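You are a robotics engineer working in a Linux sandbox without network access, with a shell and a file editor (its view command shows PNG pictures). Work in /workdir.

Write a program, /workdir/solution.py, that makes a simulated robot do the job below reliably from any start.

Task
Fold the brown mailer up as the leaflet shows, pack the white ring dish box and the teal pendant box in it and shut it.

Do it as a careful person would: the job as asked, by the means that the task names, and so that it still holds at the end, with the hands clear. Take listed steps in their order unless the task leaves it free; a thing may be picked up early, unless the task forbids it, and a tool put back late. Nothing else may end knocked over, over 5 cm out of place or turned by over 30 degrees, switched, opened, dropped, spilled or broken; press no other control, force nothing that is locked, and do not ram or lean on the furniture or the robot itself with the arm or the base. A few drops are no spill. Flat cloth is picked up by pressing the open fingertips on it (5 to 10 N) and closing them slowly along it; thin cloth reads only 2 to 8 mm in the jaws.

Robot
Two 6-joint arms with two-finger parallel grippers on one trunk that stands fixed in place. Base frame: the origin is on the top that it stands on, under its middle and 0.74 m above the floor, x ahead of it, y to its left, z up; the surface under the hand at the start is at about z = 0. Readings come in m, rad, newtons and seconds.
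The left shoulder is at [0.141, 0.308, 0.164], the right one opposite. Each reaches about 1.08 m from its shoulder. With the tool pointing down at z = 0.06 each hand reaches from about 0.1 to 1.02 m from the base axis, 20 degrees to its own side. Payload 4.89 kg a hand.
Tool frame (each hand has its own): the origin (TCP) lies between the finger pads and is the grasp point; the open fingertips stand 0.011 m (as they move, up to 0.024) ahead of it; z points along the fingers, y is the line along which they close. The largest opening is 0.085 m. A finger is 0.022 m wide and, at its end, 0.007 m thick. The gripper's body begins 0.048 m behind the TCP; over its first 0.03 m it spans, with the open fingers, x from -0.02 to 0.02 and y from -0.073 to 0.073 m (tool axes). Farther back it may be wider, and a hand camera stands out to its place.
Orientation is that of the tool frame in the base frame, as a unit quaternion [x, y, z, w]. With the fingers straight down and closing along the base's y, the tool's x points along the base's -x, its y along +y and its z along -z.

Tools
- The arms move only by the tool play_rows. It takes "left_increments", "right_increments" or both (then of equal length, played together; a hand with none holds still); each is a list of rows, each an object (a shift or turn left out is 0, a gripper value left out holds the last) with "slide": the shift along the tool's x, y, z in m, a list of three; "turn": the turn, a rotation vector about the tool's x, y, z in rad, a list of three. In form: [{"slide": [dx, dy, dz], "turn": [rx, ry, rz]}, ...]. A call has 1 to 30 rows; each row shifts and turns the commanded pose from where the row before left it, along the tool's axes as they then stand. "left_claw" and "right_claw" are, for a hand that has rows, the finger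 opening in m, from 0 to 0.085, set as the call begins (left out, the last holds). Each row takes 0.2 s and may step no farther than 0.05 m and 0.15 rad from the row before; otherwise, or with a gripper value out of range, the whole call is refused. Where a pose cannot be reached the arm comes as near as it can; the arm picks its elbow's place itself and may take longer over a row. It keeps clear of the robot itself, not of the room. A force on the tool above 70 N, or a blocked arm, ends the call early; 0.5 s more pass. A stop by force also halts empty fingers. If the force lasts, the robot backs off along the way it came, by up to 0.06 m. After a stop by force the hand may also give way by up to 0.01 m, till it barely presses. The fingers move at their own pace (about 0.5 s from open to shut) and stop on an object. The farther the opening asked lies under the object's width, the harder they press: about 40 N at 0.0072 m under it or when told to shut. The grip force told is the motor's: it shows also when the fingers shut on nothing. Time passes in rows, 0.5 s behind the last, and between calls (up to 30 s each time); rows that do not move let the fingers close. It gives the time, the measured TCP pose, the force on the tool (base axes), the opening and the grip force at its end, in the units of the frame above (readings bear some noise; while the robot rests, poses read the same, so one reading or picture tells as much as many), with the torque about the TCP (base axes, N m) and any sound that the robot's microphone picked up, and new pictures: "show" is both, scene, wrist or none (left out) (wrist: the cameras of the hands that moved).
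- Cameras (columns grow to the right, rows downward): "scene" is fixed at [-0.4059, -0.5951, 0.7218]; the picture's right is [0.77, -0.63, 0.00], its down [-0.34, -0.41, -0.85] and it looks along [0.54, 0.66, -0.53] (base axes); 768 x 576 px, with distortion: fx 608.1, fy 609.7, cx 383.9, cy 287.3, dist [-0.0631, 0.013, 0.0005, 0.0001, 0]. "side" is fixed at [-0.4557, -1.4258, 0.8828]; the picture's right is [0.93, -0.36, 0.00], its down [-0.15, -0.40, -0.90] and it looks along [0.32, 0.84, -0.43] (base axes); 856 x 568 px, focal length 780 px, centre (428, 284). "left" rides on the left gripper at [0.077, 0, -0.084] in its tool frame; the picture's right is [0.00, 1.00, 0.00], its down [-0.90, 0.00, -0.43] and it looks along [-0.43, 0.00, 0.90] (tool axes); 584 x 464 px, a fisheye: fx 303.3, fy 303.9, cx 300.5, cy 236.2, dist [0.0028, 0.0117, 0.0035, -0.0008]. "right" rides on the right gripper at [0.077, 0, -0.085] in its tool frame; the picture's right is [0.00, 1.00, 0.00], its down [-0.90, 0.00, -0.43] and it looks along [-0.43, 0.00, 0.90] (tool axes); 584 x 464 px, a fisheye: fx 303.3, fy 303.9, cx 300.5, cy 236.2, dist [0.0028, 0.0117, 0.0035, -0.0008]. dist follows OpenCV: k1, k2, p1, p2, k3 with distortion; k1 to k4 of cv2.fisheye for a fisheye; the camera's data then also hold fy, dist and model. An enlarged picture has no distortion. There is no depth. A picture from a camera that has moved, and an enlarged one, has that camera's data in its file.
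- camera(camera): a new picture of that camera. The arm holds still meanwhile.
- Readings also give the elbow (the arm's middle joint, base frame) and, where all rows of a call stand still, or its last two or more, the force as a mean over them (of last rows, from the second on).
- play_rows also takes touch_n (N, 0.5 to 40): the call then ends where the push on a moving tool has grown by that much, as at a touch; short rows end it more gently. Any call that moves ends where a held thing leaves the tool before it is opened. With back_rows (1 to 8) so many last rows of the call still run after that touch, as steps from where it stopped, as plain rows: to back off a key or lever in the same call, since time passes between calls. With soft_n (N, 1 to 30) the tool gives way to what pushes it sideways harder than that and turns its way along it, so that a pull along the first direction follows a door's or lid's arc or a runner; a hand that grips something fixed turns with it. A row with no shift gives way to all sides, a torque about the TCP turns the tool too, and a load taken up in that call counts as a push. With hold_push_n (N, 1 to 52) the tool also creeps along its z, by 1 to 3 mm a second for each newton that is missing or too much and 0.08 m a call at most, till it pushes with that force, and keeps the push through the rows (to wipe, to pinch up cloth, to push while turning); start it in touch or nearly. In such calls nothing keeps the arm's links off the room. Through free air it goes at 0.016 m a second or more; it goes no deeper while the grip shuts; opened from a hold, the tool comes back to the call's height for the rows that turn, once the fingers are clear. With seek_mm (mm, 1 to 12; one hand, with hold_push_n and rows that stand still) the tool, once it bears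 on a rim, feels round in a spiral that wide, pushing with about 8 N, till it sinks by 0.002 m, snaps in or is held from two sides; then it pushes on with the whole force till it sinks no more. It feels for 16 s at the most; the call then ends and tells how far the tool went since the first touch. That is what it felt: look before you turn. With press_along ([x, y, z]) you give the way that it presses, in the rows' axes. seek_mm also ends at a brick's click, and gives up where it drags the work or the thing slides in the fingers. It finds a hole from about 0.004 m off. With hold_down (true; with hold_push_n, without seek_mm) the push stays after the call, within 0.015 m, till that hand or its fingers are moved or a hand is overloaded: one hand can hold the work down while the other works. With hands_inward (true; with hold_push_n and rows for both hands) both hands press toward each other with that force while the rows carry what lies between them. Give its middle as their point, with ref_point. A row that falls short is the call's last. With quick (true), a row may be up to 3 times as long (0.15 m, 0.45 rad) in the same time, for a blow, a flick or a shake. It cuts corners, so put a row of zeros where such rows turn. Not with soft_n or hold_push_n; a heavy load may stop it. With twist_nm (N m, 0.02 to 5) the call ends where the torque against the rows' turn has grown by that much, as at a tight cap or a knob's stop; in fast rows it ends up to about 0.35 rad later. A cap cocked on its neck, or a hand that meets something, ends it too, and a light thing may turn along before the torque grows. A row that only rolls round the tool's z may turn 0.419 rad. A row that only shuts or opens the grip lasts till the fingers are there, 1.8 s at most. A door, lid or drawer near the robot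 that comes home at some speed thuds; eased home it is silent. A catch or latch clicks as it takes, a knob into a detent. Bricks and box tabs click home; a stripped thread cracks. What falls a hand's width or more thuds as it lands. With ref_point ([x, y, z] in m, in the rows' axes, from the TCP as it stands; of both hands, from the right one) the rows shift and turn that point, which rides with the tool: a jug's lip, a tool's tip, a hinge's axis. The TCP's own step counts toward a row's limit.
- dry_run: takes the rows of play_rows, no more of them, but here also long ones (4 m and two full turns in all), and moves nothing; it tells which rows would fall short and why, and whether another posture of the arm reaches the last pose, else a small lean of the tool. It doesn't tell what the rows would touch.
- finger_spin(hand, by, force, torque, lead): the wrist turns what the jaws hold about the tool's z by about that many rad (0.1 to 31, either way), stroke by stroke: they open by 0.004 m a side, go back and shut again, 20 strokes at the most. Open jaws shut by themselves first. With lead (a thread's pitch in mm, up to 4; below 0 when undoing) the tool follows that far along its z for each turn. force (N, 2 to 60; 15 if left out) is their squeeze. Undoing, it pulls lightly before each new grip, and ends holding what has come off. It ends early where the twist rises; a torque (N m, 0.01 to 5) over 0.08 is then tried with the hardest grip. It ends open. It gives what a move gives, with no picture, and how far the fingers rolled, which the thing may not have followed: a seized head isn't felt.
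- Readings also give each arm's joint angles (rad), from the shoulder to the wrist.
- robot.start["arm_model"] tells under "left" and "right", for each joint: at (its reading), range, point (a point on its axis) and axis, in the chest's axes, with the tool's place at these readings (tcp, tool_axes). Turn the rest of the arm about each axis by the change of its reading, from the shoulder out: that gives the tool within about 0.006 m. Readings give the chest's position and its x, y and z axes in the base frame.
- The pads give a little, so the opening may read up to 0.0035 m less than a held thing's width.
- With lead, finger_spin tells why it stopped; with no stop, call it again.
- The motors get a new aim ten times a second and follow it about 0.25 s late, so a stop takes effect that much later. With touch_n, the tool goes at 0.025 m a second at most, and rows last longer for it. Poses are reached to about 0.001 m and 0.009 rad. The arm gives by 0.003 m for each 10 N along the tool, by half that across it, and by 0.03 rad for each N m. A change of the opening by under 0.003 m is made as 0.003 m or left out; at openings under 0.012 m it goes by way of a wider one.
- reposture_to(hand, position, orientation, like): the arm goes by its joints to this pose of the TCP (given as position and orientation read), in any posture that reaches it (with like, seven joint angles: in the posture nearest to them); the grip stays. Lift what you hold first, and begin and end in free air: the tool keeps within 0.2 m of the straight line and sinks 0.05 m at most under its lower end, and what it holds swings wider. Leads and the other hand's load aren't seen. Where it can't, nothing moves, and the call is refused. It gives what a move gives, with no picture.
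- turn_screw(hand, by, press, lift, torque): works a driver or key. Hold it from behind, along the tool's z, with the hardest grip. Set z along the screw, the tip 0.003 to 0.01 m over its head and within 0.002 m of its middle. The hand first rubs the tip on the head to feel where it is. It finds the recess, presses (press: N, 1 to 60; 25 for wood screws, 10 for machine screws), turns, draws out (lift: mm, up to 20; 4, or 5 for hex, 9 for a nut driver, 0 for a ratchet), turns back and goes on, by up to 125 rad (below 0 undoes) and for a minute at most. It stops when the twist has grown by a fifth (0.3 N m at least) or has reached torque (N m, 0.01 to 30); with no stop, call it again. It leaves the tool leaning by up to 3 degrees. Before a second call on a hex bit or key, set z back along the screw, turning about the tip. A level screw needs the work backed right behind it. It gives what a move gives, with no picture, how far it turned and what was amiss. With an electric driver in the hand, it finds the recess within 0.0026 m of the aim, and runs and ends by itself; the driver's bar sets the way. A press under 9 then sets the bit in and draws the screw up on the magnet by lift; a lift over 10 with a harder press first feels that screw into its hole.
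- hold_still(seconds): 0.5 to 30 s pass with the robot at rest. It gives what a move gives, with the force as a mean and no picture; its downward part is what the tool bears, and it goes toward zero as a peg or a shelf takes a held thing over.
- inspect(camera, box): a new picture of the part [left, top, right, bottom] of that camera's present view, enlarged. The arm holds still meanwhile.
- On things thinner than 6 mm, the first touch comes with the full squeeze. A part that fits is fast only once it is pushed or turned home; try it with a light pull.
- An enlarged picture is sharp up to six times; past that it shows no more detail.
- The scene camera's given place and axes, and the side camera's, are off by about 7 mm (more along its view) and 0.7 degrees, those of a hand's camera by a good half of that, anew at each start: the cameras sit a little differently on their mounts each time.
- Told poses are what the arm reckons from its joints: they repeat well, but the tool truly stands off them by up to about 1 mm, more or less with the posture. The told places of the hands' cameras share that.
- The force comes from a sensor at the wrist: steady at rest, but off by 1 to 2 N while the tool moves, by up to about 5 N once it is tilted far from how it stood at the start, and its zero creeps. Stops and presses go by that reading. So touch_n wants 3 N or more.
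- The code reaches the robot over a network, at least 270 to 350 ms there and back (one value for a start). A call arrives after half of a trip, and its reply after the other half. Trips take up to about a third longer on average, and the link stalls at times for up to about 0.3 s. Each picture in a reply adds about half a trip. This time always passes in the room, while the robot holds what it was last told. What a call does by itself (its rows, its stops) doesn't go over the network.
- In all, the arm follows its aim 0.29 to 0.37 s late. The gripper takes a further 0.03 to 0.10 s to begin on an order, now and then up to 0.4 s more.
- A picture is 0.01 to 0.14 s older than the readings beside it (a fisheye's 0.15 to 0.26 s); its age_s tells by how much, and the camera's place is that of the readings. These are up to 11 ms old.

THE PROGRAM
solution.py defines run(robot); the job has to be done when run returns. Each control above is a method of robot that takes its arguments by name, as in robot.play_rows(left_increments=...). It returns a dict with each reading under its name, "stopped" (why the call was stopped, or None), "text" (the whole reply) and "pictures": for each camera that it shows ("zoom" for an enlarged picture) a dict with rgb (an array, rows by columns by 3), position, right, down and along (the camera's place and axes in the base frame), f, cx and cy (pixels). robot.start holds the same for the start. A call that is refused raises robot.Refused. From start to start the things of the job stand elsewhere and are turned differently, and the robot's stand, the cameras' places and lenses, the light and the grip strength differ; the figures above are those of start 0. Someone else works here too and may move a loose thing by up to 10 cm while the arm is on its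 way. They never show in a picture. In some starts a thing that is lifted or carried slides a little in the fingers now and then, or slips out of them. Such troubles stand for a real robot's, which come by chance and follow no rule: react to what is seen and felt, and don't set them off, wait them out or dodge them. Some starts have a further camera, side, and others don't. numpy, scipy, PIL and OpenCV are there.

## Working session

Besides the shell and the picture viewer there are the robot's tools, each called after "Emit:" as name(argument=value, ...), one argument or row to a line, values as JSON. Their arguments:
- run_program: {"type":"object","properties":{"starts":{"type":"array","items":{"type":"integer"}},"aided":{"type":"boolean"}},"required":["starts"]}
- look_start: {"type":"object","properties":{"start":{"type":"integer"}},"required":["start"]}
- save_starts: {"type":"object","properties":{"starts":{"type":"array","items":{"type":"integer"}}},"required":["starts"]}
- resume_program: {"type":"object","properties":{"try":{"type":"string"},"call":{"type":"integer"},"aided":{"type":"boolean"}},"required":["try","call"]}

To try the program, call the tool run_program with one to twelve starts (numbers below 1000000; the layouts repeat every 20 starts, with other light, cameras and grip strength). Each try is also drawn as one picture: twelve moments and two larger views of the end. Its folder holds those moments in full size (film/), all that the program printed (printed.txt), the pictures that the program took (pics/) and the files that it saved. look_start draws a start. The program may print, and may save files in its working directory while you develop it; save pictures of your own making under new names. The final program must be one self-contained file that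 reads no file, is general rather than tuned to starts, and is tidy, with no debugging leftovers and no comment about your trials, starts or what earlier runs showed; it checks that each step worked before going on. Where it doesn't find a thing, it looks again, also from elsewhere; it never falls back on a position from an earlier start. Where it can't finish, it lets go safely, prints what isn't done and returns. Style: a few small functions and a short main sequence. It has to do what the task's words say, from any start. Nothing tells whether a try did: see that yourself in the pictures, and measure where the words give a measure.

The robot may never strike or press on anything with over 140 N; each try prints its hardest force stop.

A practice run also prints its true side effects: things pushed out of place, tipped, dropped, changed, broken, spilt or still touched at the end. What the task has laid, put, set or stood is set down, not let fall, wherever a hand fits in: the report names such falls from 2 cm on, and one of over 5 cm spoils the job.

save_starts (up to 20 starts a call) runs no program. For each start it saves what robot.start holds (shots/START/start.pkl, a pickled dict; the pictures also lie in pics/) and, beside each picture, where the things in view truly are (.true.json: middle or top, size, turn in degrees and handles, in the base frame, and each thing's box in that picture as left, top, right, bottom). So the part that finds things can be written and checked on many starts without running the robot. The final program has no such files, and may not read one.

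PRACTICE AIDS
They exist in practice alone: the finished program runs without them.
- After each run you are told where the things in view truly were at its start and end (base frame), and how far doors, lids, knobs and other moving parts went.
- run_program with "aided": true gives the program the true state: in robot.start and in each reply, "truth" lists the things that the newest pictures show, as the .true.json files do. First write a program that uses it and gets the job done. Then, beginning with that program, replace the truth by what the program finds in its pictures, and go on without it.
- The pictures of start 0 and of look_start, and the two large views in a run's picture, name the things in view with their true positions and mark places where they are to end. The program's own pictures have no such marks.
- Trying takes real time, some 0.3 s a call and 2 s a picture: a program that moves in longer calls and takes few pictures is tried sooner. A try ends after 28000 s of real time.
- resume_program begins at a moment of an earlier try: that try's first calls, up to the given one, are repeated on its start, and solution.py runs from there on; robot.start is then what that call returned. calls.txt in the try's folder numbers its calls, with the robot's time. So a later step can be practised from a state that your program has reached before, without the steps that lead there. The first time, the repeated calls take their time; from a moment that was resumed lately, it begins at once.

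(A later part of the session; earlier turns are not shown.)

```bash
cd /workdir && cat dev/motion.py && cat dev/room.py
```

```text
import re
from collections import namedtuple
from contextlib import suppress
from functools import partial
from itertools import product, starmap, takewhile

import cv2
import numpy as np
from scipy.spatial.distance import cdist
from scipy.spatial.transform import Rotation as Rot

HANDS = ("left", "right")
OTHER = {"left": "right", "right": "left"}
ARM_BASE = {"left": np.array([0.06, 0.42]), "right": np.array([0.06, -0.42])}
OPEN = 0.085
BOXES = {"white": (108, 54, 20), "teal": (52, 52, 18)}
UP, DOWN = (0, 0, 1), (0, 0, -1)


class Failed(Exception):
    """A step did not work."""


class Missed(Failed):
    """A box could not be taken, or left the fingers."""


def sin(deg):
    return np.sin(np.radians(deg))


def cos(deg):
    return np.cos(np.radians(deg))


def wrap(deg):
    return (deg + 180.0) % 360.0 - 180.0


def bearing(v):
    return np.degrees(np.arctan2(v[1], v[0]))


def rot(x=0.0, y=0.0, z=0.0):
    """Rotation matrix of a rotation vector in degrees."""
    return Rot.from_rotvec([x, y, z], degrees=True).as_matrix()


def tool(heading, lean=(0, 0)):
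    """Fingers down, camera toward `heading`, wrist leaning by `lean` degrees along x and y."""
    return rot(-lean[1], lean[0]) @ rot(z=heading) @ np.diag([1.0, -1.0, -1.0])


def heading_and_lean(R):
    up = -R[:, 2]
    lean = up[:2] / max(np.hypot(*up[:2]), 1e-9) * np.degrees(np.arccos(np.clip(up[2], -1, 1)))
    return bearing(rot(-lean[1], lean[0]).T @ R[:, 0]), lean


def tip_ahead(opening):
    """How far the fingertips stand ahead of the TCP at this opening."""
    return np.sqrt(0.0575**2 - (opening / 2 - 0.0057) ** 2) - 0.0332


class Arms:
    """Turns lists of poses into rows and keeps track of what was commanded."""

    def __init__(self, robot):
        self.robot, self.last = robot, robot.start
        self.aim = {h: self.pose(h) for h in HANDS}
        self.obstacles, self.loads, self.clicks = {"fixed": POLE}, {}, 0

    def pose(self, hand):
        return np.array(self.last[hand + "_position"], float), Rot.from_quat(self.last[hand + "_orientation"]).as_matrix()

    def force(self, hand):
        return np.array(self.last[hand + "_contact_force"], float)

    def width(self, hand):
        return self.last[hand + "_grip_width"]

    def _steps(self, paths, step, turn):
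        now = {h: self.aim[h] for h in paths}
        for i in range(max(map(len, paths.values()))):
            goal = {h: path[min(i, len(path) - 1)] for h, path in paths.items()}
            shift = {h: goal[h][0] - now[h][0] for h in paths}
            spin = {h: Rot.from_matrix(now[h][1].T @ goal[h][1]).as_rotvec() for h in paths}
            n = int(max(max(np.linalg.norm(shift[h]) / step, np.linalg.norm(spin[h]) / turn) for h in paths) - 1e-6) + 1
            for s in np.arange(1, n + 1) / n:
                yield {h: (now[h][0] + s * shift[h], now[h][1] @ Rot.from_rotvec(s * spin[h]).as_matrix()) for h in paths}
            now = goal

    def _rows(self, hand, poses):
        for p, R in poses:
            (p0, R0), self.aim[hand] = self.aim[hand], (p, R)
            yield {"slide": (R0.T @ (p - p0)).tolist(), "turn": Rot.from_matrix(R0.T @ R).as_rotvec().tolist()}

    def go(self, paths, step=0.045, turn=0.145, **options):
        """Moves the hands together through their lists of poses.

        Goes on if card brushes off a pad, if a jolt stops the idle hand or if a pose is missed by only a little."""
        steps, halts = list(self._steps(paths, step, turn)), 0
        while steps:
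            batch, steps = steps[:30], steps[30:]
            rows = {h + "_increments": list(self._rows(h, [s[h] for s in batch])) for h in batch[0]}
            self.last, wanted = self.robot.play_rows(**rows, **options), dict(self.aim)
            self.clicks += self.last.get("heard", "").count("click")
            trouble = self.last["stopped"] or "".join(f"{k}: {v}" for k, v in self.last.items() if "out of reach" in k)
            self.aim.update({h: self.pose(h) for h in HANDS if self.last["stopped"] or f"{h} hand out of reach" in trouble})
            if any(abs(1000 * self.width(h) - BOXES[colour][1]) > 4.5 for h, colour in self.loads.items()):
                self.loads = {}
                self.go({h: [self.aim[h] if h in paths else wanted[h]] for h in HANDS})
                raise Missed("a box is not in the fingers")
            if trouble:
                row, halts = int(re.search(r"row (\d+)|$", trouble)[1] or 30), halts + 1
                nearly = float(re.search(r"short by ([\d.]+) m|$", trouble)[1] or 1) < 0.015
                jolted = any(f"({h} hand)" in trouble for h in set(HANDS) - set(paths))
                if halts > 8 or not (nearly or jolted or "left the tool" in trouble):
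                    raise Failed(trouble)
                rest = batch[min(row, len(batch)) - 1 + nearly:] + steps
                steps = list(self._steps({h: [s.get(h, wanted[h]) for s in rest] for h in HANDS}, step, turn))

    def move(self, hand, *poses, claw=None, **options):
        self.go({hand: poses}, **options, **({} if claw is None else {hand + "_claw": float(claw)}))

    def push(self, hand, direction, force):
        """Moves the hand on along a direction, or back, till it pushes with this force."""
        for _ in range(4):
            lack = force + self.force(hand) @ direction
            if abs(lack) > 0.1 * force:
                self.move(hand, shifted(self.aim[hand], *np.multiply(direction, np.clip(lack / 2600, -0.005, 0.005))), step=0.005)

    def wait(self, seconds):
        self.last = self.robot.hold_still(seconds=seconds)

    def travel(self, hand, goal, *then, height=0.08, claw=None):
        """Takes a hand to the goal through free air, and on through further poses. A box is carried as low as may be."""
        opening = self.width(hand) if claw is None else claw
        other = arm_shape(OTHER[hand], self.aim[OTHER[hand]], self.width(OTHER[hand]))

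        def gaps_at(pose):
            return gaps(arm_shape(hand, pose, opening, self.loads.get(hand)), other, *self.obstacles.values())

        for ceiling, margin in product((height, 0.12, 0.5) if hand in self.loads else (0.5,), (0.02, 0.01, 0.003, -0.003)):
            way = route(hand, self.aim[hand], goal, (height, ceiling), margin, gaps_at)
            if way:
                self.move(hand, *way, *then, claw=claw)
                self.aim[hand] = self.pose(hand)[0], self.aim[hand][1]
                return
        raise Failed(f"there is no clear way for the {hand} hand")

    def rest(self, *hands):
        for hand in hands:
            self.travel(hand, resting(hand), height=0.11)

    def room(self, **hands):
        """The least clearance if hands stood at these poses and openings, and a hand left out at rest."""
        left, right = (arm_shape(h, *hands.get(h, (resting(h), 0))) for h in HANDS)
        return min(*gaps(left, right, self.obstacles["fixed"]), *gaps(right, left, self.obstacles["fixed"]))


def mirrored(hand, x, y, z, heading):
    """A pose of the left hand, or its mirror image for the right."""
    s = 1 if hand == "left" else -1
    return np.array([x, s * y, z]), tool(s * heading)


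def resting(hand):
    return mirrored(hand, 0.14, 0.83, 0.33, 180)


def shifted(pose, x=0.0, y=0.0, z=0.0):
    return pose[0] + [x, y, z], pose[1]


class Frame:
    """Millimetre axes on the table: u along the mailer toward the working hand, v toward the lid; side -1 mirrors u."""

    def __init__(self, x, y, yaw, side=1):
        self.place, self.side = np.array([x, y, yaw], float), side
        self.holder, self.worker = HANDS[::side]
        self.origin = np.array([x, y, 0.0])
        self.axes = rot(z=yaw) @ np.diag([side, 1.0, 1.0])

    def point(self, p):
        return self.origin + np.asarray(p, float) @ self.axes.T / 1000

    def pose(self, p, heading, lean=(0, 0), corner=(0, 0), opening=0.0):
        """TCP pose that brings a spot of the fingertips (`corner`, tool x and y in mm) to p."""
        R = self.axes @ tool(heading, lean)
        tip = R @ [corner[0] / 1000, corner[1] / 1000, tip_ahead(opening)]
        return self.point(p) - tip, R @ np.diag([1.0, self.side, 1.0])

    def at(self, place):
        return Frame(*place, self.side)

    def glide(self, *places, steps=6):
        """Frames on the way through these places."""
        stops = np.array([self.place, *places])
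        stops[:, 2] = np.unwrap(stops[:, 2], period=360)
        return [self.at(p) for a, b in zip(stops, stops[1:]) for p in np.linspace(a, b, steps + 1)[1:]]


def rod(a, b, radius):
    """Spheres (x, y, z, radius) along a line."""
    centres = np.linspace(a, b, 2 + int(np.linalg.norm(np.subtract(a, b)) / radius))
    return np.c_[centres, np.full(len(centres), radius)]


POLE = np.vstack([rod((0, 0, 0.1), (-0.17, 0, 0.9), 0.02), (0, 0, 0.07, 0.052),
                  *(rod((-0.1, y, 0.09), (0.058, y, 0.09), 0.012) for y in (-0.018, 0.018))])
FEET = np.array([(*ARM_BASE[hand], 0.112, 0.115) for hand in HANDS])
LINKS = ((3, 0.065), (4, 0.07), (9, 0.06), (4, 0.06), (11, 0.042), (5, 0.042), (4, 0.042))
LINK_RADII = np.concatenate([[radius] * count for count, radius in LINKS])
LINK_SHARES = np.vstack([np.linspace(*np.eye(14)[2 * i:2 * i + 2], count) for i, (count, _) in enumerate(LINKS)])
STRIDE = np.array([0.025, 3.5, 0.025, 8, 5, 5])
Shape = namedtuple("Shape", "upper elbow fore hand play")


def arm_shape(hand, pose, opening, load=None):
    """Spheres round the upper arm, the elbow's berth, the forearm and the hand with its load, and the play left in the joints."""
    p, R = pose
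    s = 1 if hand == "right" else -1
    shoulder, wrist = np.append(ARM_BASE[hand], 0.164), p - 0.242 * R[:, 2]
    out = (wrist - shoulder)[:2]
    azimuth = bearing(out) - s * np.degrees(np.arcsin(0.134 / max(np.hypot(*out), 0.134)))
    ahead, aside = np.array([cos(azimuth), sin(azimuth), 0]), s * np.array([-sin(azimuth), cos(azimuth), 0])
    axis = s * np.cross(R[:, 2], aside)
    knee = wrist - 0.1 * axis / np.linalg.norm(axis)
    end = knee - 0.127 * aside
    span = np.array([(end - shoulder) @ ahead, end[2] - shoulder[2]])
    reach = np.hypot(*span)
    rise = bearing(span) + np.degrees(np.arccos(min((0.425**2 + reach**2 - 0.392**2) / (0.85 * reach), 1)))
    elbow = shoulder + 0.425 * (cos(rise) * ahead + [0, 0, sin(rise)])
    joints = [shoulder - [0, 0, 0.1], shoulder, shoulder, shoulder + 0.16 * aside, shoulder + 0.138 * aside, elbow + 0.138 * aside,
              elbow, elbow + 0.147 * aside, elbow, end, end - 0.02 * aside, knee, knee, wrist]
    links = np.column_stack([LINK_SHARES @ joints, LINK_RADII])
    half = 500 * opening
    parts = np.array([(0, k * y, z, r) for k in (-1, 1) for y, z, r in ((half, 10, 13), (half + 13, -20, 19), (45, -58, 23))]
                     + [(0, 0, z, 39 if z > -140 else 44) for z in range(-85, -266, -30)]
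                     + [(82, 0, -101, 23), (-37, 0, -104, 24)]
                     + [(k * (BOXES[load][0] / 2 - 22), 0, 22, 32) for k in (-1, 1) if load]) / 1000
    twist = abs(bearing([-R[:, 0] @ axis, R[:, 1] @ axis]))
    play = min(reach - 0.152, 0.79 - reach, np.hypot(*out) - 0.19, (170 - twist) / 500)
    return Shape(links[:16], links[16:20] + (0, 0, 0, 0.03), links[16:], np.column_stack([p + parts[:, :3] @ R.T, parts[:, 3]]), play)


def gap(a, b):
    return (cdist(a[:, :3], b[:, :3]) - a[:, 3:] - b[:, 3]).min(initial=1)


def gaps(arm, other, *obstacles):
    """An arm's clearances, in m: in its joints, to itself, to the other arm and to each set of spheres."""
    between = [gap(np.vstack([a.upper, a.fore, a.elbow]), np.vstack([b.fore, b.hand])) - 0.022 for a, b in ((arm, other), (other, arm))]
    return np.array([arm.play, gap(arm.hand, arm.upper) - 0.008, gap(arm.hand, other.hand), *between,
                     *(gap(np.vstack([arm.fore, arm.hand]), spheres) for spheres in obstacles)])


def polar(hand, pose):
    """Reach, azimuth, height, wrist twist and lean of a pose, seen from the arm's base."""
    p, R = pose
    heading, lean = heading_and_lean(R)
    out = p[:2] - ARM_BASE[hand]
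    inward = bearing([0.3, 0] - ARM_BASE[hand])
    azimuth = inward + wrap(bearing(out) - inward)
    offset = np.sign(inward) * np.degrees(np.arcsin(0.134 / max(np.hypot(*out), 0.2)))
    return np.r_[np.hypot(*out), azimuth, p[2], wrap(heading - azimuth + offset - 180) - offset, lean]


def cartesian(hand, polar_pose):
    r, azimuth, z, twist, *lean = polar_pose
    return np.append(ARM_BASE[hand] + [r * cos(azimuth), r * sin(azimuth)], z), tool(twist + azimuth + 180, lean)


def line(a, b, stride=STRIDE):
    return np.linspace(a, b, 2 + int(np.abs((b - a) / stride).max()))[1:]


def grow(tree, target, free):
    """Extends the tree's nearest branch toward the target as far as the way is free, and gives that branch."""
    branch = tree[cdist([b[-1] / STRIDE for b in tree], [target / STRIDE]).argmin()]
    reached = list(takewhile(free, line(branch[-1], target)))
    tree += [branch + [q] for q in reached[::-4]]
    return branch + reached[-1:]


def straighten(stops, free):
    for pull in (1, 1, 0.5, 1, 0.5, 0.25, 1):
        for k in range(len(stops) - 2, 0, -1):
            q = stops[k] + pull * ((stops[k - 1] + stops[k + 1]) / 2 - stops[k])
            if all(map(free, [*line(stops[k - 1], q), *line(q, stops[k + 1])])):
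                stops[k:k + 1] = [q] if pull < 1 else []
    return stops


def route(hand, start, goal, heights, margin, gaps_at):
    """A clear way that keeps within these heights between its ends: straight over if possible, else grown at random from both."""
    ends = [(pose[0], gaps_at(pose)) for pose in (start, goal)]

    def free(q):
        p, R = cartesian(hand, q)
        floor = min(heights[0], *(end[2] + 2 * np.hypot(*(p - end)[:2]) for end, _ in ends))
        need = np.minimum(*(left - 0.004 + 0.05 * np.linalg.norm(p - end) for end, left in ends)).clip(max=margin)
        return p[2] > floor - 0.001 and all(gaps_at((p, R)) > need)

    first, last, chance = polar(hand, start), polar(hand, goal), np.random.default_rng(0)
    trees = [[first]], [[last]]
    for i in range(700):
        target = first + (last - first) * chance.random(6) + STRIDE * chance.normal(0, 3, 6) if i > 1 else trees[i][0][0].copy()
        target[2] = chance.uniform(*heights) if i > 1 else max(heights[0], target[2])
        branch = grow(trees[i % 2], target, free)
        mate = grow(trees[1 - i % 2], branch[-1], free)
        if np.allclose(branch[-1], mate[-1]):
            stops = straighten((branch + mate[::-1])[::-1 if i % 2 else 1], free)
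            return [cartesian(hand, q) for a, b in zip(stops, stops[1:]) for q in line(a, b, 4 * STRIDE)]
    return None
```

```bash
cd /workdir && cat dev/steps.py
```

```text
def attempt(trouble, step, *args):
    """Repeats a step till its own check is satisfied."""
    if not any(step(*args) for _ in range(5)):
        raise Failed(trouble)


def survey(arms, scene):
    """find the mailer and the two boxes"""
    arms.go({h: [(np.append(p[:2], 0.38), R)] for h, (p, R) in arms.aim.items()})
    arms.go({h: [mirrored(h, *SURVEYS[0][0])] for h in HANDS})
    pictures = scene.search(("card", *BOXES), HANDS)
    scene.side = 1 if scene.places["card"][1] > 0 else -1
    scene.chart(pictures)


def staging(scene):
    """Where the flat blank is laid so that both hands reach its end flaps, short of the leaflet."""
    if scene.leaflet.axes[0, 1] < 0:
        return np.array((0.24, 0.09 * scene.side, 90 + 90 * scene.side))
    frame = Frame(0, 0.15 * scene.side, -90 - 30 * scene.side)
    return frame.place + (min(scene.spare(frame.point([(u, TUCK_V + TUCK + 36, 0) for u in (-60, 60)])), 0.08), 0, 0)


def station(scene, side):
    """Where the mailer lies while one of its ends is folded; side 0 is the middle."""
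    return np.array((np.clip(scene.spare([(0.085, 0, 0)]), 0.2 if side else 0.21, 0.215), 0.117 * side, -90))


def tow_path(scene, frame):
    """The way from the staging place round the trunk to the first station."""
    x, y, yaw = frame.place
    return frame.glide((max(x, 0.15), y, yaw), (0.19, y, -90), station(scene, -scene.side) + (0.02, 0, 0))


def near(frame, place, distance):
    return np.hypot(*(frame.place - place)[:2]) < distance and abs(wrap(frame.place[2] - place[2])) < 300 * distance


# Taking and moving the boxes

LEANS = ((0, 0), (-15, 0), (15, 0), (-30, 0), (30, 0), (0, -11), (0, 11))
AJAR = 0.072


def grip(colour, place, lift=0, lean=(0, 0)):
    """The pose that holds a box by its long sides, `lift` mm over the table."""
    _, width, height = BOXES[colour]
    return Frame(*place).pose((0, 0, lift + height - 11), 0, lean, opening=width / 1000)


def hand_at(place):
    return "left" if place[1] > 0 else "right"


def best_grip(arms, colour, place, hands, leans=LEANS[:1]):
    """The roomiest way to take a box: its clearance, the hand, the box's place as turned to suit it, and the lean."""
    turned = [place + (0, 0, turn) for turn in range(0, 360, 180 if colour == "white" else 90)]
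    ways = [(min(arms.room(**{hand: (grip(colour, p, lift, lean), AJAR)}) for lift in (0, 55)), hand, p, lean)
            for hand, p, lean in product(hands, turned, leans)]
    return max(ways, key=lambda w: min(w[0], 0.025) + w[0] / 100 - np.abs(w[3]) @ (1, 2) / 4000 + 0.012 * (w[1] == hand_at(place)))


def pick_up(arms, scene, colour, hands, leans=LEANS[:1]):
    """Takes a box once it is seen to lie right between the fingers. Gives the hand and its lean."""
    for _ in range(8):
        room, hand, place, lean = best_grip(arms, colour, scene.places[colour], hands, leans)
        if room < 0:
            break
        arms.rest(*set(hands) - {hand})
        hover = grip(colour, place, 55, lean)
        arms.travel(hand, hover, height=0.11, claw=AJAR)
        if not scene.find(colour, scene.shoot(hand)):
            scene.search([colour], [hand, *set(hands) - {hand}])
        elif np.hypot(*(scene.places[colour] - place)[:2]) < 0.01:
            place = np.append(scene.places[colour][:2], place[2] + wrap(4 * (scene.places[colour][2] - place[2])) / 4)
            low = grip(colour, place, 0, lean)
            arms.move(hand, grip(colour, place, 25, lean), low)
            if match(scene.shoot(hand), box_slabs(colour, place), colour, 14) > 0.75:
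                arms.loads[hand] = colour
                arms.move(hand, low, low, claw=BOXES[colour][1] / 1000 - 0.008)
                return hand, lean
            arms.move(hand, hover)
    raise Missed(f"the {colour} box cannot be reached")


def spare_cells(scene, colour):
    """Where a box is out of the way of the blank, of the hands that fold it and of the other box."""
    frame, first, (other,) = scene.frame(), staging(scene), set(BOXES) - {colour}
    taken = scene.slabs(other, scene.places[other])
    for f in [frame, *frame.glide(first)]:
        taken += mailer_slabs(f.place, {})
    for f in tow_path(scene, frame.at(first)):
        taken += mailer_slabs(f.place, {"back": 60})
    for f in (frame.at(station(scene, side)) for side in (1, -1)):
        taken += mailer_slabs(f.place, {"back": 60}) + [f.point(slab(oblong(580, -15, 15), 1))]
    return ~grown(footprint(taken), 0.08 / CELL) & ~grown(~scene.table, 0.06 / CELL) & (abs(GRID[..., 1]) > 0.15)


def out_of_the_way(arms, scene, colour):
    place = scene.places[colour]
    apart = np.linalg.norm(GRID[spare_cells(scene, colour)][:, :2] - place[:2], axis=1).min(initial=1)
    return apart < 0.01 and best_grip(arms, colour, place, [hand_at(place)])[0] > 0.015


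def within_reach(arms, scene, colour):
    """Tells whether the nearer hand can take a box upright, clear of the folded mailer and of the other box."""
    place, (other,) = scene.places[colour], set(BOXES) - {colour}
    apart = [np.hypot(*(place - scene.places[thing])[:2]) for thing in ("card", other)]
    return apart[0] > 0.16 and apart[1] > 0.1 and best_grip(arms, colour, place, [hand_at(place)])[0] > 0


def park_box(arms, scene, colour):
    """Sets a box down on the nearest spare spot where an upright hand can fetch it later."""
    with suppress(Missed):
        hand, lean = pick_up(arms, scene, colour, HANDS, LEANS)
        cells = sorted(GRID[::3, ::3, :2][spare_cells(scene, colour)[::3, ::3]], key=lambda c: np.hypot(*(c - scene.places[colour][:2])))
        spots = (np.append(cell, yaw) for cell in cells for yaw in (90 * np.sign(cell[1]), 180, 0))
        goal = next((p for p in spots if best_grip(arms, colour, p, [hand_at(p)])[0] > 0.025
                     and arms.room(**{hand: (grip(colour, p, 30, lean), OPEN)}) > 0.02), None)
        if goal is None:
            raise Failed(f"there is no spare spot for the {colour} box")
        arms.move(hand, shifted(arms.aim[hand], z=0.03))
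        arms.travel(hand, grip(colour, goal, 30, lean), grip(colour, goal, 6, lean), height=0.052)
        arms.move(hand, grip(colour, goal, 0, lean), step=0.003)
    hand, arms.loads = min(HANDS, key=lambda h: arms.aim[h][0][2]), {}
    arms.move(hand, arms.aim[hand], claw=AJAR)
    arms.move(hand, shifted(arms.aim[hand], z=0.06))
    return scene.find(colour, scene.shoot(hand)) and out_of_the_way(arms, scene, colour)


def clear_boxes(arms, scene):
    """move the boxes out of the way"""
    for colour in BOXES:
        if not out_of_the_way(arms, scene, colour):
            attempt(f"the {colour} box is still in the way", park_box, arms, scene, colour)
    arms.rest(*HANDS)


# Bringing the blank between the hands

def swing(hinge, out, up, angle, radius):
    """A point on the outer face of a flap that has turned from `out` toward `up`."""
    out, up = np.array(out, float), np.array(up, float)
    return np.array(hinge) + radius * (cos(angle) * out + sin(angle) * up) + CARD / 2 * (sin(angle) * out - cos(angle) * up)


def press(frame, u, v, heading, lean, depth, opening=0.0):
    """Fingertips aimed `depth` mm under the top of the flat card."""
    low = np.abs(tool(heading, lean)[2, :2]) @ [11, 7.5 + 500 * opening]
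    return frame.pose((u, v, CARD - depth + low), heading, lean, opening=opening)


class Bend:
    """One way to bend an end flap of the flat blank up: how the working hand stands and where the other holds the blank."""

    def __init__(self, flap, side, along, lean, heading, away):
        _, (_, out), crease, _ = PANELS[flap]
        self.flap, self.side, self.out, self.length = flap, side, np.array([0, out, 0]), TUCK if flap == "tuck" else WALL
        self.hinge, self.heading, self.lean = np.array([along, out * crease, 1.2]), heading, (lean, 6 * out)
        self.corner = ([11 * np.sign(lean), 25 * out, 0] @ tool(heading))[:2]
        self.spot = along, out * (crease - 92), -90 * out, (away[0], -out * away[1])
        self.holder, self.worker = HANDS[::side]

    def hold(self, frame, depth):
        return press(frame, *self.spot, depth)

    def edge(self, frame, angle, beyond, under=0):
        p = swing(self.hinge, self.out, UP, angle, self.length + beyond) - under * (UP + 0.1 * self.out)
        return frame.pose(p, self.heading, self.lean, self.corner, 0.05)

    def pinch(self, frame, opening=0.0):
        return frame.pose(self.hinge + 27 * (UP + 0.1 * self.out), self.heading, self.lean, opening=opening)

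    def merit(self, arms, scene, goal, enough=0.02):
        """The arms' clearance while they bend the flap and drag it to the goal. Past enough of it, an upright hand counts for more."""
        frame = scene.frame(self.side)
        holding, leaving = self.hold(frame, 0), mirrored(self.holder, 0.45, 0.48, 0.36, 180)
        both = [arms.room(**{self.holder: (hold, 0), self.worker: (work, 0.05)})
                for hold, work in product((holding, leaving), (self.edge(frame, 0, 7), self.pinch(frame, 0.05)))]
        room = min(both + [arms.room(**{self.worker: (self.pinch(f), 0)}) for f in frame.glide(goal, steps=3)])
        return min(room, enough) + room / 50 - abs(self.lean[0]) / 2500


def ear_room(frames, angles):
    """How far the front ears would stay from the robot at these places of the blank and angles of its front wall."""
    return min(gap(raised(f.place, {"front": angle}), np.vstack([POLE, FEET])) for f, angle in product(frames, angles))


def bends(flap, sides=(1, -1), headings=(0, 180)):
    spots = (-34, 0, 34) if flap == "tuck" else (-50, -25, 25, 50)
    aways = ((0, 22), (0, 32), (-20, 18), (20, 18), (-30, 0), (30, 0))
    return [Bend(flap, *choice) for choice in product(sides, spots, (0, -14, 14), headings, aways)]


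def lift_edge(arms, scene, bend, angle):
    """Presses a finger against the edge of a flap and takes it up by friction. Tells whether the edge came along."""
    frame, hand = scene.frame(bend.side), bend.worker
    out = frame.axes @ bend.out
    arms.move(hand, bend.edge(frame, angle, 7, 1.5), bend.edge(frame, angle, -7, 1.2), step=0.005)
    arms.push(hand, -out, 22)
    felt, strain = arms.pose(hand)[0] - bend.edge(frame, angle, 0)[0], arms.aim[hand][0] - arms.pose(hand)[0]
    frame = frame.at(frame.place + felt @ out * out)
    arms.move(hand, *[bend.edge(frame, a, 1000 * strain @ out) for a in np.arange(angle + 4, 53, 4)])
    lifted = arms.force(hand) @ out > 5
    arms.move(hand, bend.edge(frame, 50, 6), bend.edge(frame, 28, 8), step=0.015)
    scene.expect({bend.flap: 20 if lifted else angle}, frame.place)
    return lifted


def pinch_flap(arms, scene, bend):
    """Holds the blank down, bends a flap upright and pinches it. Tells whether the card is in the fingers."""
    frame, angle = scene.frame(bend.side), scene.angles.get(bend.flap, 0)
    hovers = (bend.holder, bend.hold(frame, -40), 0), (bend.worker, bend.edge(frame, angle, 7, -45), 0.05)
    for hand, pose, claw in hovers[::bend.side * scene.side]:
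        arms.travel(hand, pose, height=0.1, claw=claw)
    if not (scene.look(HANDS) and near(frame, scene.places["card"], 0.012)):
        return False
    frame, angle = scene.frame(bend.side), max(scene.angles.get(bend.flap, 0), 0)
    arms.go({bend.holder: [bend.hold(frame, -6)], bend.worker: [bend.edge(frame, angle, 7, -15)]})
    arms.move(bend.holder, bend.hold(frame, 13), step=0.005)
    arms.push(bend.holder, DOWN, 45)
    if angle < 18:
        if not lift_edge(arms, scene, bend, angle):
            return False
        frame, angle = scene.frame(bend.side), 18
    arms.move(bend.worker, bend.edge(frame, angle, 4, 13), step=0.015)
    arms.move(bend.worker, *[bend.edge(frame, a, -2, 13) for a in np.arange(angle + 2, 63, 6)], bend.pinch(frame, 0.05))
    arms.move(bend.worker, *[bend.pinch(frame)] * 3, claw=0)
    return 0.0015 < arms.width(bend.worker) < 0.006


def start_over(arms, scene):
    """Lets the blank go and finds it anew."""
    let_go(arms, 0.09)
    arms.rest(*HANDS[::-scene.side])
    scene.measure(scene.search(["card"], HANDS), scene.angles)


def drag_blank(arms, scene):
    """Drags the blank to its staging place by a flap. Done when it lies there with its front wall creased."""
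    goal, creased = staging(scene), {flap for flap, angle in scene.angles.items() if angle > 15}
    choices = bends("front") + ([] if "tuck" in creased else bends("tuck"))
    ears = min(ear_room([scene.frame()], (20, 35, 55, 85)), ear_room(scene.frame().glide(goal), [85]) + 0.012)
    bend = max(choices, key=lambda b: b.merit(arms, scene, goal, min(ears, 0.02) if b.flap == "front" else 0.013))
    if not pinch_flap(arms, scene, bend):
        return start_over(arms, scene)
    arms.rest(bend.holder)
    *way, frame = scene.frame(bend.side).glide(goal + 0.016 * rot(z=goal[2]) @ bend.out)
    arms.move(bend.worker, *map(bend.pinch, way + [frame]), step=0.025, turn=0.1)
    arms.move(bend.worker, *[bend.pinch(frame)] * 2, *[bend.edge(frame, a, 0, 13) for a in (60, 48, 36)], bend.edge(frame, 36, 0, -35), claw=0.05)
    scene.expect({}, goal)
    if not scene.look([bend.worker], {bend.flap: 44}):
        start_over(arms, scene)
    arms.rest(bend.worker)
    return scene.angles.get("front", 0) > 15 and near(scene.frame(), goal, 0.025)


def on_side_flap(frame, depth):
    return press(frame, -140, 0, 180, (-30, 0), depth, OPEN)


def raise_lid(arms, scene):
    """Pulls the lid up by the tuck flap, tows the blank to the first station and creases the back wall there."""
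    bend = max(bends("tuck", [scene.side], [0]), key=lambda b: b.merit(arms, scene, scene.places["card"]))
    holder, worker = bend.holder, bend.worker

    def pinch(f, angle, pull=0):
        lean, reach = 6 - angle / 8, WALL + LID + pull
        return f.pose((bend.hinge[0], BASE_V + reach * cos(angle) + 27 * sin(lean), 28 + reach * sin(angle)), 0, (bend.lean[0], lean))

    if not pinch_flap(arms, scene, bend):
        return start_over(arms, scene)
    frame = scene.frame()
    arms.travel(holder, frame.pose((0, -20, 110), 180), height=0.1)
    frame = frame.at(frame.place + (np.clip(0.15 - frame.place[0], 0, 0.06), 0, 0))
    hold = partial(press, frame, 40, -20, 180, (0, -5))
    arms.move(worker, pinch(frame, 0), step=0.025)
    arms.move(holder, hold(-60), hold(-5))
    arms.move(holder, hold(7), step=0.005)
    arms.move(worker, *[pinch(frame, a, a / 30) for a in range(6, 67, 6)], pinch(frame, 57))
    arms.move(holder, hold(-70))
    scene.expect({"back": 55, "tuck": 35}, frame.place)
    arms.rest(holder)
    *way, frame = tow_path(scene, frame)
    arms.move(worker, *[pinch(f, 57) for f in way + [frame]], step=0.025, turn=0.1)
    scene.expect({}, frame.place - (0.026, 0, 0))
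    arms.travel(holder, on_side_flap(scene.frame(), -90), height=0.12, claw=OPEN)
    if not scene.look([holder], {"base": 14, "back": 29, "lid": 3, "tuck": 46}):
        raise Failed("the blank did not come along to the station")
    arms.move(holder, on_side_flap(scene.frame(), -15))
< truncated lines 293-347 >
...step=0.02)
    arms.wait(20)
    arms.move(frame.worker, *map(at, (134, 122, 110, 90, 68)))
    return check(arms, scene, frame.side, {"back": 85, "lid": 6, "tuck": 16})["back"] > 78


def fold_front_wall(arms, scene):
    frame = scene.frame()

    def at(angle):
        return frame.pose(shove((25, -BASE_V, 1.5), (0, -1, 0), angle, WALL, 45), -90, corner=(-11, 0))

    before = frame.pose((25, -BASE_V - WALL * cos(scene.angles["front"]) - 7, 10), -90, corner=(-11, 0))
    arms.travel(frame.worker, shifted(before, z=0.1), before, height=0.13)
    arms.move(frame.worker, *map(at, (45, 60, 75, 90, 104, 118, 131, 144)), step=0.01)
    arms.wait(20)
    arms.move(frame.worker, *map(at, (130, 110, 90, 65)), shifted(at(65), z=0.05))
    return check(arms, scene, frame.side, {"front": 85})["front"] > 78


def fold_walls(arms, scene):
    """fold the front and back walls up"""
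    attempt("the back wall does not stay up", fold_back_wall, arms, scene)
    attempt("the front wall does not stay up", fold_front_wall, arms, scene)


def fold_ear(arms, scene, side, end):
    """Sweeps the back (end 1) or front (end -1) ear round till it lies against its wall."""
    frame, name = scene.frame(side), of(side, "back ear" if end > 0 else "front ear")

    def at(angle, radius=34, z=5):
        if end > 0:
            heading, lean = -90, (np.interp(angle, (90, 165), (47, 36)) - 0.4 * (radius - 34), np.interp(angle, (20, 165), (-2, -20)))
            z = max(z, np.interp(angle, (-17, -4), (32, 5)))
        else:
            heading, lean = np.interp(angle, (50, 100), (-70, -90)), (27, 0)
        R = tool(heading, lean)
        corner = np.clip(-4 * ([sin(angle), end * cos(angle), 0] @ R)[:2], -1, 1) * (11, 7.5)
        low = z + np.abs(R[2, :2]) @ (11, 7.5) + R[2, :2] @ corner
        return frame.pose(swing((EAR_U, end * BASE_V, low), (1, 0, 0), (0, -end, 0), angle, radius), heading, lean, corner)

    first = np.clip(scene.angles[name] - 12, -40, -12)
    arms.travel(frame.worker, at(first / 2, 70, 70), at(first, 68, 8), height=0.14, claw=0)
    arms.move(frame.worker, *map(at, (first - 8, *range(-5, 161, 15))), step=0.012)
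    arms.wait(4)
    arms.move(frame.worker, *map(at, range(140, 50, -20)), at(30, 72), at(20, 80, 70))
    return check(arms, scene, side, {name: 90, "back" if end > 0 else "front": 80})[name] > 75


def square_wall(arms, scene, side, wall):
    """Pushes a wall that leans out upright again: the front one by its corner, the back one by the lid's wing."""
    if scene.angles[wall] < 83:
        frame = scene.frame(side)
        u, z, far, close, corner = (112, 120, 105, 43, 11) if wall == "back" else (76, 45, -74, -50, -11)
        before, after = (frame.pose((u, v, z), -90, (20, 2), (corner, 0)) for v in (far, close))
        aside = before[0] + frame.axes @ (0.045, 0, 0.03), before[1]
        arms.travel(frame.worker, aside, before, height=0.13)
        arms.move(frame.worker, after, after, before, aside, step=0.015)
        check(arms, scene, side, {wall: 85})
    return scene.angles[wall] > 78


def raise_side(arms, scene, side):
    """Lifts a side flap by its edge, which creases the outer wall at its foot and at its top."""
    frame = scene.frame(side)

    def edge(angle, beyond, under=0):
        p = swing((BASE_U, -3, 1.2), (1, 0, 0), UP, angle, (EDGE_U - BASE_U) * cos(min(0.85 * angle, 22)) + beyond)
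        return frame.pose(p - np.array([0.1, 0, 1]) * under, -90, (np.interp(angle, (55, 95), (6, 20)), 0), (0, -25), 0.05)

    arms.travel(frame.worker, edge(0, 7, -40), edge(0, 7, -15), claw=0.05)
    arms.move(frame.worker, edge(0, 7, 1), edge(0, -3, 1), step=0.005)
    into = -3 - np.clip((10 - arms.force(frame.worker) @ frame.axes[:, 0]) / 2.5, -3, 5)
    arms.move(frame.worker, edge(0, into, 1), *[edge(a, into) for a in (*range(2, 27, 2), *range(30, 51, 4), *range(55, 101, 5))])
    arms.move(frame.worker, *[edge(a, 0) for a in range(90, 49, -10)], edge(50, 0, -40))
    return check(arms, scene, side, {of(side, "outer"): 40, of(side, "top"): 15, of(side, "inner"): 5})[of(side, "outer")] > 22


def on_side(frame, z=35, u=85):
    return frame.pose((u, -6, z), -90)


def astride(frame, opening, z):
    """One finger against the outer wall, the other over the base."""
    return frame.pose((BASE_U + 2.5, -6, z), -90, corner=(0, -500 * opening), opening=opening)


def roll_side(arms, frame):
    """Rolls the inner wall over the ears till the fingers stand astride both walls."""
    def push(outer, top, inner, lean=20, away=0, rise=0):
        tip = np.interp(outer + top + inner + lean, (170, 190), (27.5, 20))
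        p = spot({"outer+": outer, "top+": top, "inner+": inner}, "inner+", INNER_U + tip + 6, -6)
        return frame.pose(p + (away, 0, rise), -90, (lean, 0), (0, tip), 0.04)

    arms.travel(frame.worker, push(30, 20, 0, 10, 40, 70), push(30, 20, 0, 14, 40), push(30, 20, 0, 20, 10), height=0.15, claw=0.04)
    way = (50, 30, 5), (70, 45, 8), (90, 55, 10), (90, 70, 12), (90, 85, 18)
    arms.move(frame.worker, *starmap(push, way), astride(frame, 0.04, 28), step=0.01)
    arms.move(frame.worker, astride(frame, 0.031, 24), astride(frame, 0.031, 15), claw=0.031)


def seat_tabs(arms, frame):
    """Pinches the walls together, easing the tabs over the base, and slides down them with a light grip till the tabs click."""
    hand = frame.worker
    arms.move(hand, astride(frame, 0.022, 13), claw=0.022)
    arms.move(hand, astride(frame, 0.012, 18), astride(frame, 0.012, 24), step=0.004, claw=0)
    if arms.width(hand) < 0.012:
        arms.move(hand, astride(frame, 0.009, 5), step=0.004, claw=0.005 if arms.last[hand + "_gripper_force"] > 32 else None)
        arms.push(hand, DOWN, 42)
        arms.move(hand, *[arms.aim[hand]] * 5)
        arms.move(hand, arms.pose(hand))
    return arms.clicks > 0


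def lock_side(arms, scene, side):
    """Rolls a side wall over, seats its tabs in their slots and presses its top flat."""
    frame, arms.clicks = scene.frame(side), 0
    roll_side(arms, frame)
    attempt("the tabs of a side wall do not click home", seat_tabs, arms, frame)
    arms.move(frame.worker, on_side(frame, 25), on_side(frame, 25), on_side(frame, 78), claw=0.03)
    arms.move(frame.worker, *[on_side(frame, z, 83) for z in (78, 72, 56, 56, 75)], claw=0, step=0.005)
    if check(arms, scene, side, {of(side, name): 90 for name in ("outer", "top", "inner")})[of(side, "outer")] < 80:
        raise Failed("a side wall does not stay up")


def fold_side(arms, scene, side):
    check(arms, scene, side, {of(side, "back ear"): -5, of(side, "front ear"): -5})
    for end in (1, -1):
        attempt("an ear does not stay in", fold_ear, arms, scene, side, end)
    for wall in ("front", "back"):
        attempt(f"the {wall} wall leans out", square_wall, arms, scene, side, wall)
    attempt("a side wall could not be raised", raise_side, arms, scene, side)
    lock_side(arms, scene, side)


def tow(arms, scene, side, goal):
    """Slides the mailer to a station by its pinched side wall, which the hand goes on holding down."""
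    *way, frame = scene.frame(side).glide(goal)
    arms.move(frame.worker, *map(on_side, way + [frame]), on_side(frame, 30), step=0.025)
    scene.expect({}, goal)


def fold_sides(arms, scene):
    """fold the ears in and roll the side walls over them"""
    side = -scene.side
    frame = scene.frame(side)
    on_base = partial(press, frame, -58, -15, -90, (0, 0))
    arms.travel(frame.holder, on_base(-90), on_base(-6), height=0.11)
    arms.move(frame.holder, on_base(12), step=0.005)
    arms.move(frame.worker, shifted(arms.aim[frame.worker], z=0.025), shifted(arms.aim[frame.worker], y=-0.04 * side, z=0.08))
    fold_side(arms, scene, side)
    frame = scene.frame(side)
    arms.travel(frame.worker, on_side(frame, 85), on_side(frame), height=0.11, claw=0.035)
    arms.move(frame.holder, on_base(-90), frame.pose((-100, -30, 150), -90))
    arms.move(frame.worker, *[on_side(frame)] * 3, claw=0)
    tow(arms, scene, side, station(scene, -side))
    fold_side(arms, scene, -side)
    arms.move(frame.holder, shifted(arms.aim[frame.holder], y=0.117 * side))
    tow(arms, scene, side, station(scene, 0))
    scene.holder = frame.worker


def fold_wing(arms, scene, side):
    """Sweeps a wing of the upright lid round till it nearly lies against the lid."""
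    frame, lid_v = scene.frame(side), spot(scene.angles, "lid", 0, 165)[1] + 6

    def at(angle, radius=38, give=1):
        lean = (28, np.interp(angle, (30, 150), (2, -18)))
        corner = np.clip(-4 * ([sin(angle), cos(angle), 0] @ tool(-90, lean))[:2], -1, 1) * (11, 7.5)
        hinge = (WING_U, lid_v + give * np.interp(angle, (0, 20, 100, 170), (0, -9, 0, 10)), 113)
        return frame.pose(swing(hinge, (1, 0, 0), (0, -1, 0), angle, radius), -90, lean, corner)

    arms.travel(frame.worker, at(-14, 80), height=0.13, claw=0)
    arms.move(frame.worker, *map(at, (-25, 0, 20, *range(40, 161, 15))), step=0.012)
    arms.wait(5)
    arms.move(frame.worker, *[at(a, give=0) for a in range(150, 50, -20)], at(30, 80, 0))
    return check(arms, scene, side, {of(side, "wing"): 100, "lid": 8})[of(side, "wing")] > 90


def release(arms, scene):
    """Takes the hand that holds the mailer off its side wall."""
    if scene.holder:
        hand, scene.holder = scene.holder, None
        held, outward = arms.aim[hand], np.sign(ARM_BASE[hand][1])
        away = shifted(held, z=0.045), shifted(held, x=-0.02, y=0.09 * outward, z=0.075)
        arms.move(hand, held, held, *away, claw=min(max(arms.width(hand), 0.03), OPEN))


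def hold_top(arms, scene, hand):
    """Lets this hand take a fresh hold of the mailer, with open fingers on the top of its side wall, and the other let go."""
    frame = scene.frame(1 if hand == "right" else -1)
    over, onto = (frame.pose((81, 0, z), 0, (20, 0), (-11, 0), OPEN) for z in (76, 55))
    if scene.holder != hand:
        arms.travel(hand, frame.pose((135, -20, 110), 0, (15, 0)), over, height=0.13, claw=OPEN)
    arms.move(hand, over, onto, step=0.005)
    if scene.holder != hand:
        release(arms, scene)
    scene.holder = hand


def fold_wings(arms, scene):
    """fold the lid's wings in"""
    check(arms, scene, scene.side, {})
    attempt("a wing does not stay in", fold_wing, arms, scene, scene.side)
    hold_top(arms, scene, scene.frame().worker)
    check(arms, scene, -scene.side, {})
    attempt("a wing does not stay in", fold_wing, arms, scene, -scene.side)


# Packing and shutting

def pack_box(arms, scene, colour, floor):
    """Brings a box in over the front wall, past the lid's wing, and sets it down `floor` mm over the table."""
    if not within_reach(arms, scene, colour):
        release(arms, scene)
        arms.rest(*HANDS)
        attempt(f"the {colour} box cannot be reached", park_box, arms, scene, colour)
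    hand = hand_at(scene.places[colour])
    side = 1 if hand == "right" else -1
    hold_top(arms, scene, OTHER[hand])
    check(arms, scene, side, {})
    frame = scene.frame(side)

    def at(u, v, lift):
        return grip(colour, (*frame.point((u, v, 0))[:2], bearing(frame.axes[:, 0])), lift)

    with suppress(Missed):
        pick_up(arms, scene, colour, [hand])
        arms.move(hand, shifted(arms.aim[hand], z=0.03))
        arms.travel(hand, at(190, -40, 30), at(150, -62, 80), at(0, -62, 78), at(0, 0, 72), at(0, 0, 40), height=0.052)
        for lift in range(floor + 12, floor - 1, -4):
            if arms.force(hand)[2] < 8:
                arms.move(hand, at(0, 0, lift), step=0.008)
    here, arms.loads = shifted(arms.pose(hand), z=0.002), {}
    arms.move(hand, here, here, claw=BOXES[colour][1] / 1000 + 0.005)
    if np.hypot(*(here[0] - frame.origin)[:2]) < 0.15:
        arms.move(hand, (np.append(here[0][:2], at(0, 0, 65)[0][2]), here[1]), at(0, -62, 68), at(150, -62, 78), step=0.02)
    check(arms, scene, side, {"lid": 8})
    if scene.holds(hand, colour, floor):
        scene.places[colour] = scene.places["card"]
        return True
    release(arms, scene)
    arms.rest(*HANDS)
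    scene.search([colour], HANDS)
    return False


def pack_boxes(arms, scene):
    """pack the white box and the teal box"""
    attempt("the white box is not in the mailer", pack_box, arms, scene, "white", 3)
    attempt("the teal box is not in the mailer", pack_box, arms, scene, "teal", 23)


def tuck_lid(arms, scene, side):
    """Folds the tuck flap over with one fingertip, steers it in behind the front wall and presses the lid home."""
    frame, back, tuck = scene.frame(side), scene.angles["back"], scene.angles["tuck"]
    hand, lid = frame.worker, back + scene.angles["lid"]

    def at(lid, tuck):
        v, corner = (TUCK_V + TUCK, 5) if lid + tuck < 175 else (TUCK_V + TUCK - 16, -11)
        return frame.pose(spot({"back": back, "lid": lid - back, "tuck": tuck}, "tuck", 5, v), -90, (0, 5), (corner, 0))

    def push(lid):
        return frame.pose(spot({"back": back, "lid": lid - back}, "lid", 5, TUCK_V - 12), -90, corner=(11, 0))

    arms.travel(hand, shifted(at(lid, tuck), z=0.03), shifted(at(lid, tuck), z=0.005), height=0.27, claw=0)
    for way in (((lid, tuck), (lid + 3, 25), (lid + 6, 40), (94, 55), (98, 70), (104, 85)),
                ((116, 88), (128, 88), (140, 86), (150, 83), (160, 77), (170, 66)),
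                ((160, 82), (150, 90), (140, 97), (139, 109)), ((143, 110), (148, 110), (152, 108), (156, 106))):
        arms.move(hand, *starmap(at, way), step=0.01)
    away = arms.aim[hand][0] + frame.axes @ (0, -0.012, 0), arms.aim[hand][1]
    arms.move(hand, away, shifted(away, z=0.06), push(145))
    arms.move(hand, *map(push, (156, 162, 168, 174, 180, 185)), step=0.008)
    arms.wait(5)
    arms.move(hand, push(176), shifted(push(180), z=0.08))
    angles = check(arms, scene, side, {"back": 90, "lid": 91, "tuck": 88}, VIEWS[::-1])
    return angles["back"] + angles["lid"] > 174


def shut_mailer(arms, scene):
    """shut the mailer"""
    attempt("the lid does not stay shut", tuck_lid, arms, scene, 1 if scene.holder == "left" else -1)


def let_go(arms, height):
    """Sets down what is carried, opens the fingers and lifts both hands clear."""
    for hand in HANDS:
        with suppress(Failed):
            if arms.loads.pop(hand, None):
                arms.move(hand, (np.append(arms.aim[hand][0][:2], 0.025), arms.aim[hand][1]), touch_n=6)
        with suppress(Failed):
            p, R = arms.aim[hand]
            arms.move(hand, (p, R), (p, R), (np.append(p[:2], max(p[2], height)), R), claw=min(arms.width(hand) + 0.03, OPEN))


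STEPS = (survey, clear_boxes, bring_blank, fold_walls, fold_sides, fold_wings, pack_boxes, shut_mailer)


def run(robot):
    arms = Arms(robot)
    scene, to_do = Scene(arms), list(STEPS)
    try:
        while to_do:
            to_do[0](arms, scene)
            to_do.pop(0)
    except (Failed, robot.Refused) as trouble:
        print(f"Stopped: {trouble}. Not done: {'; '.join(step.__doc__ for step in to_do)}.")
    let_go(arms, 0.26)
```

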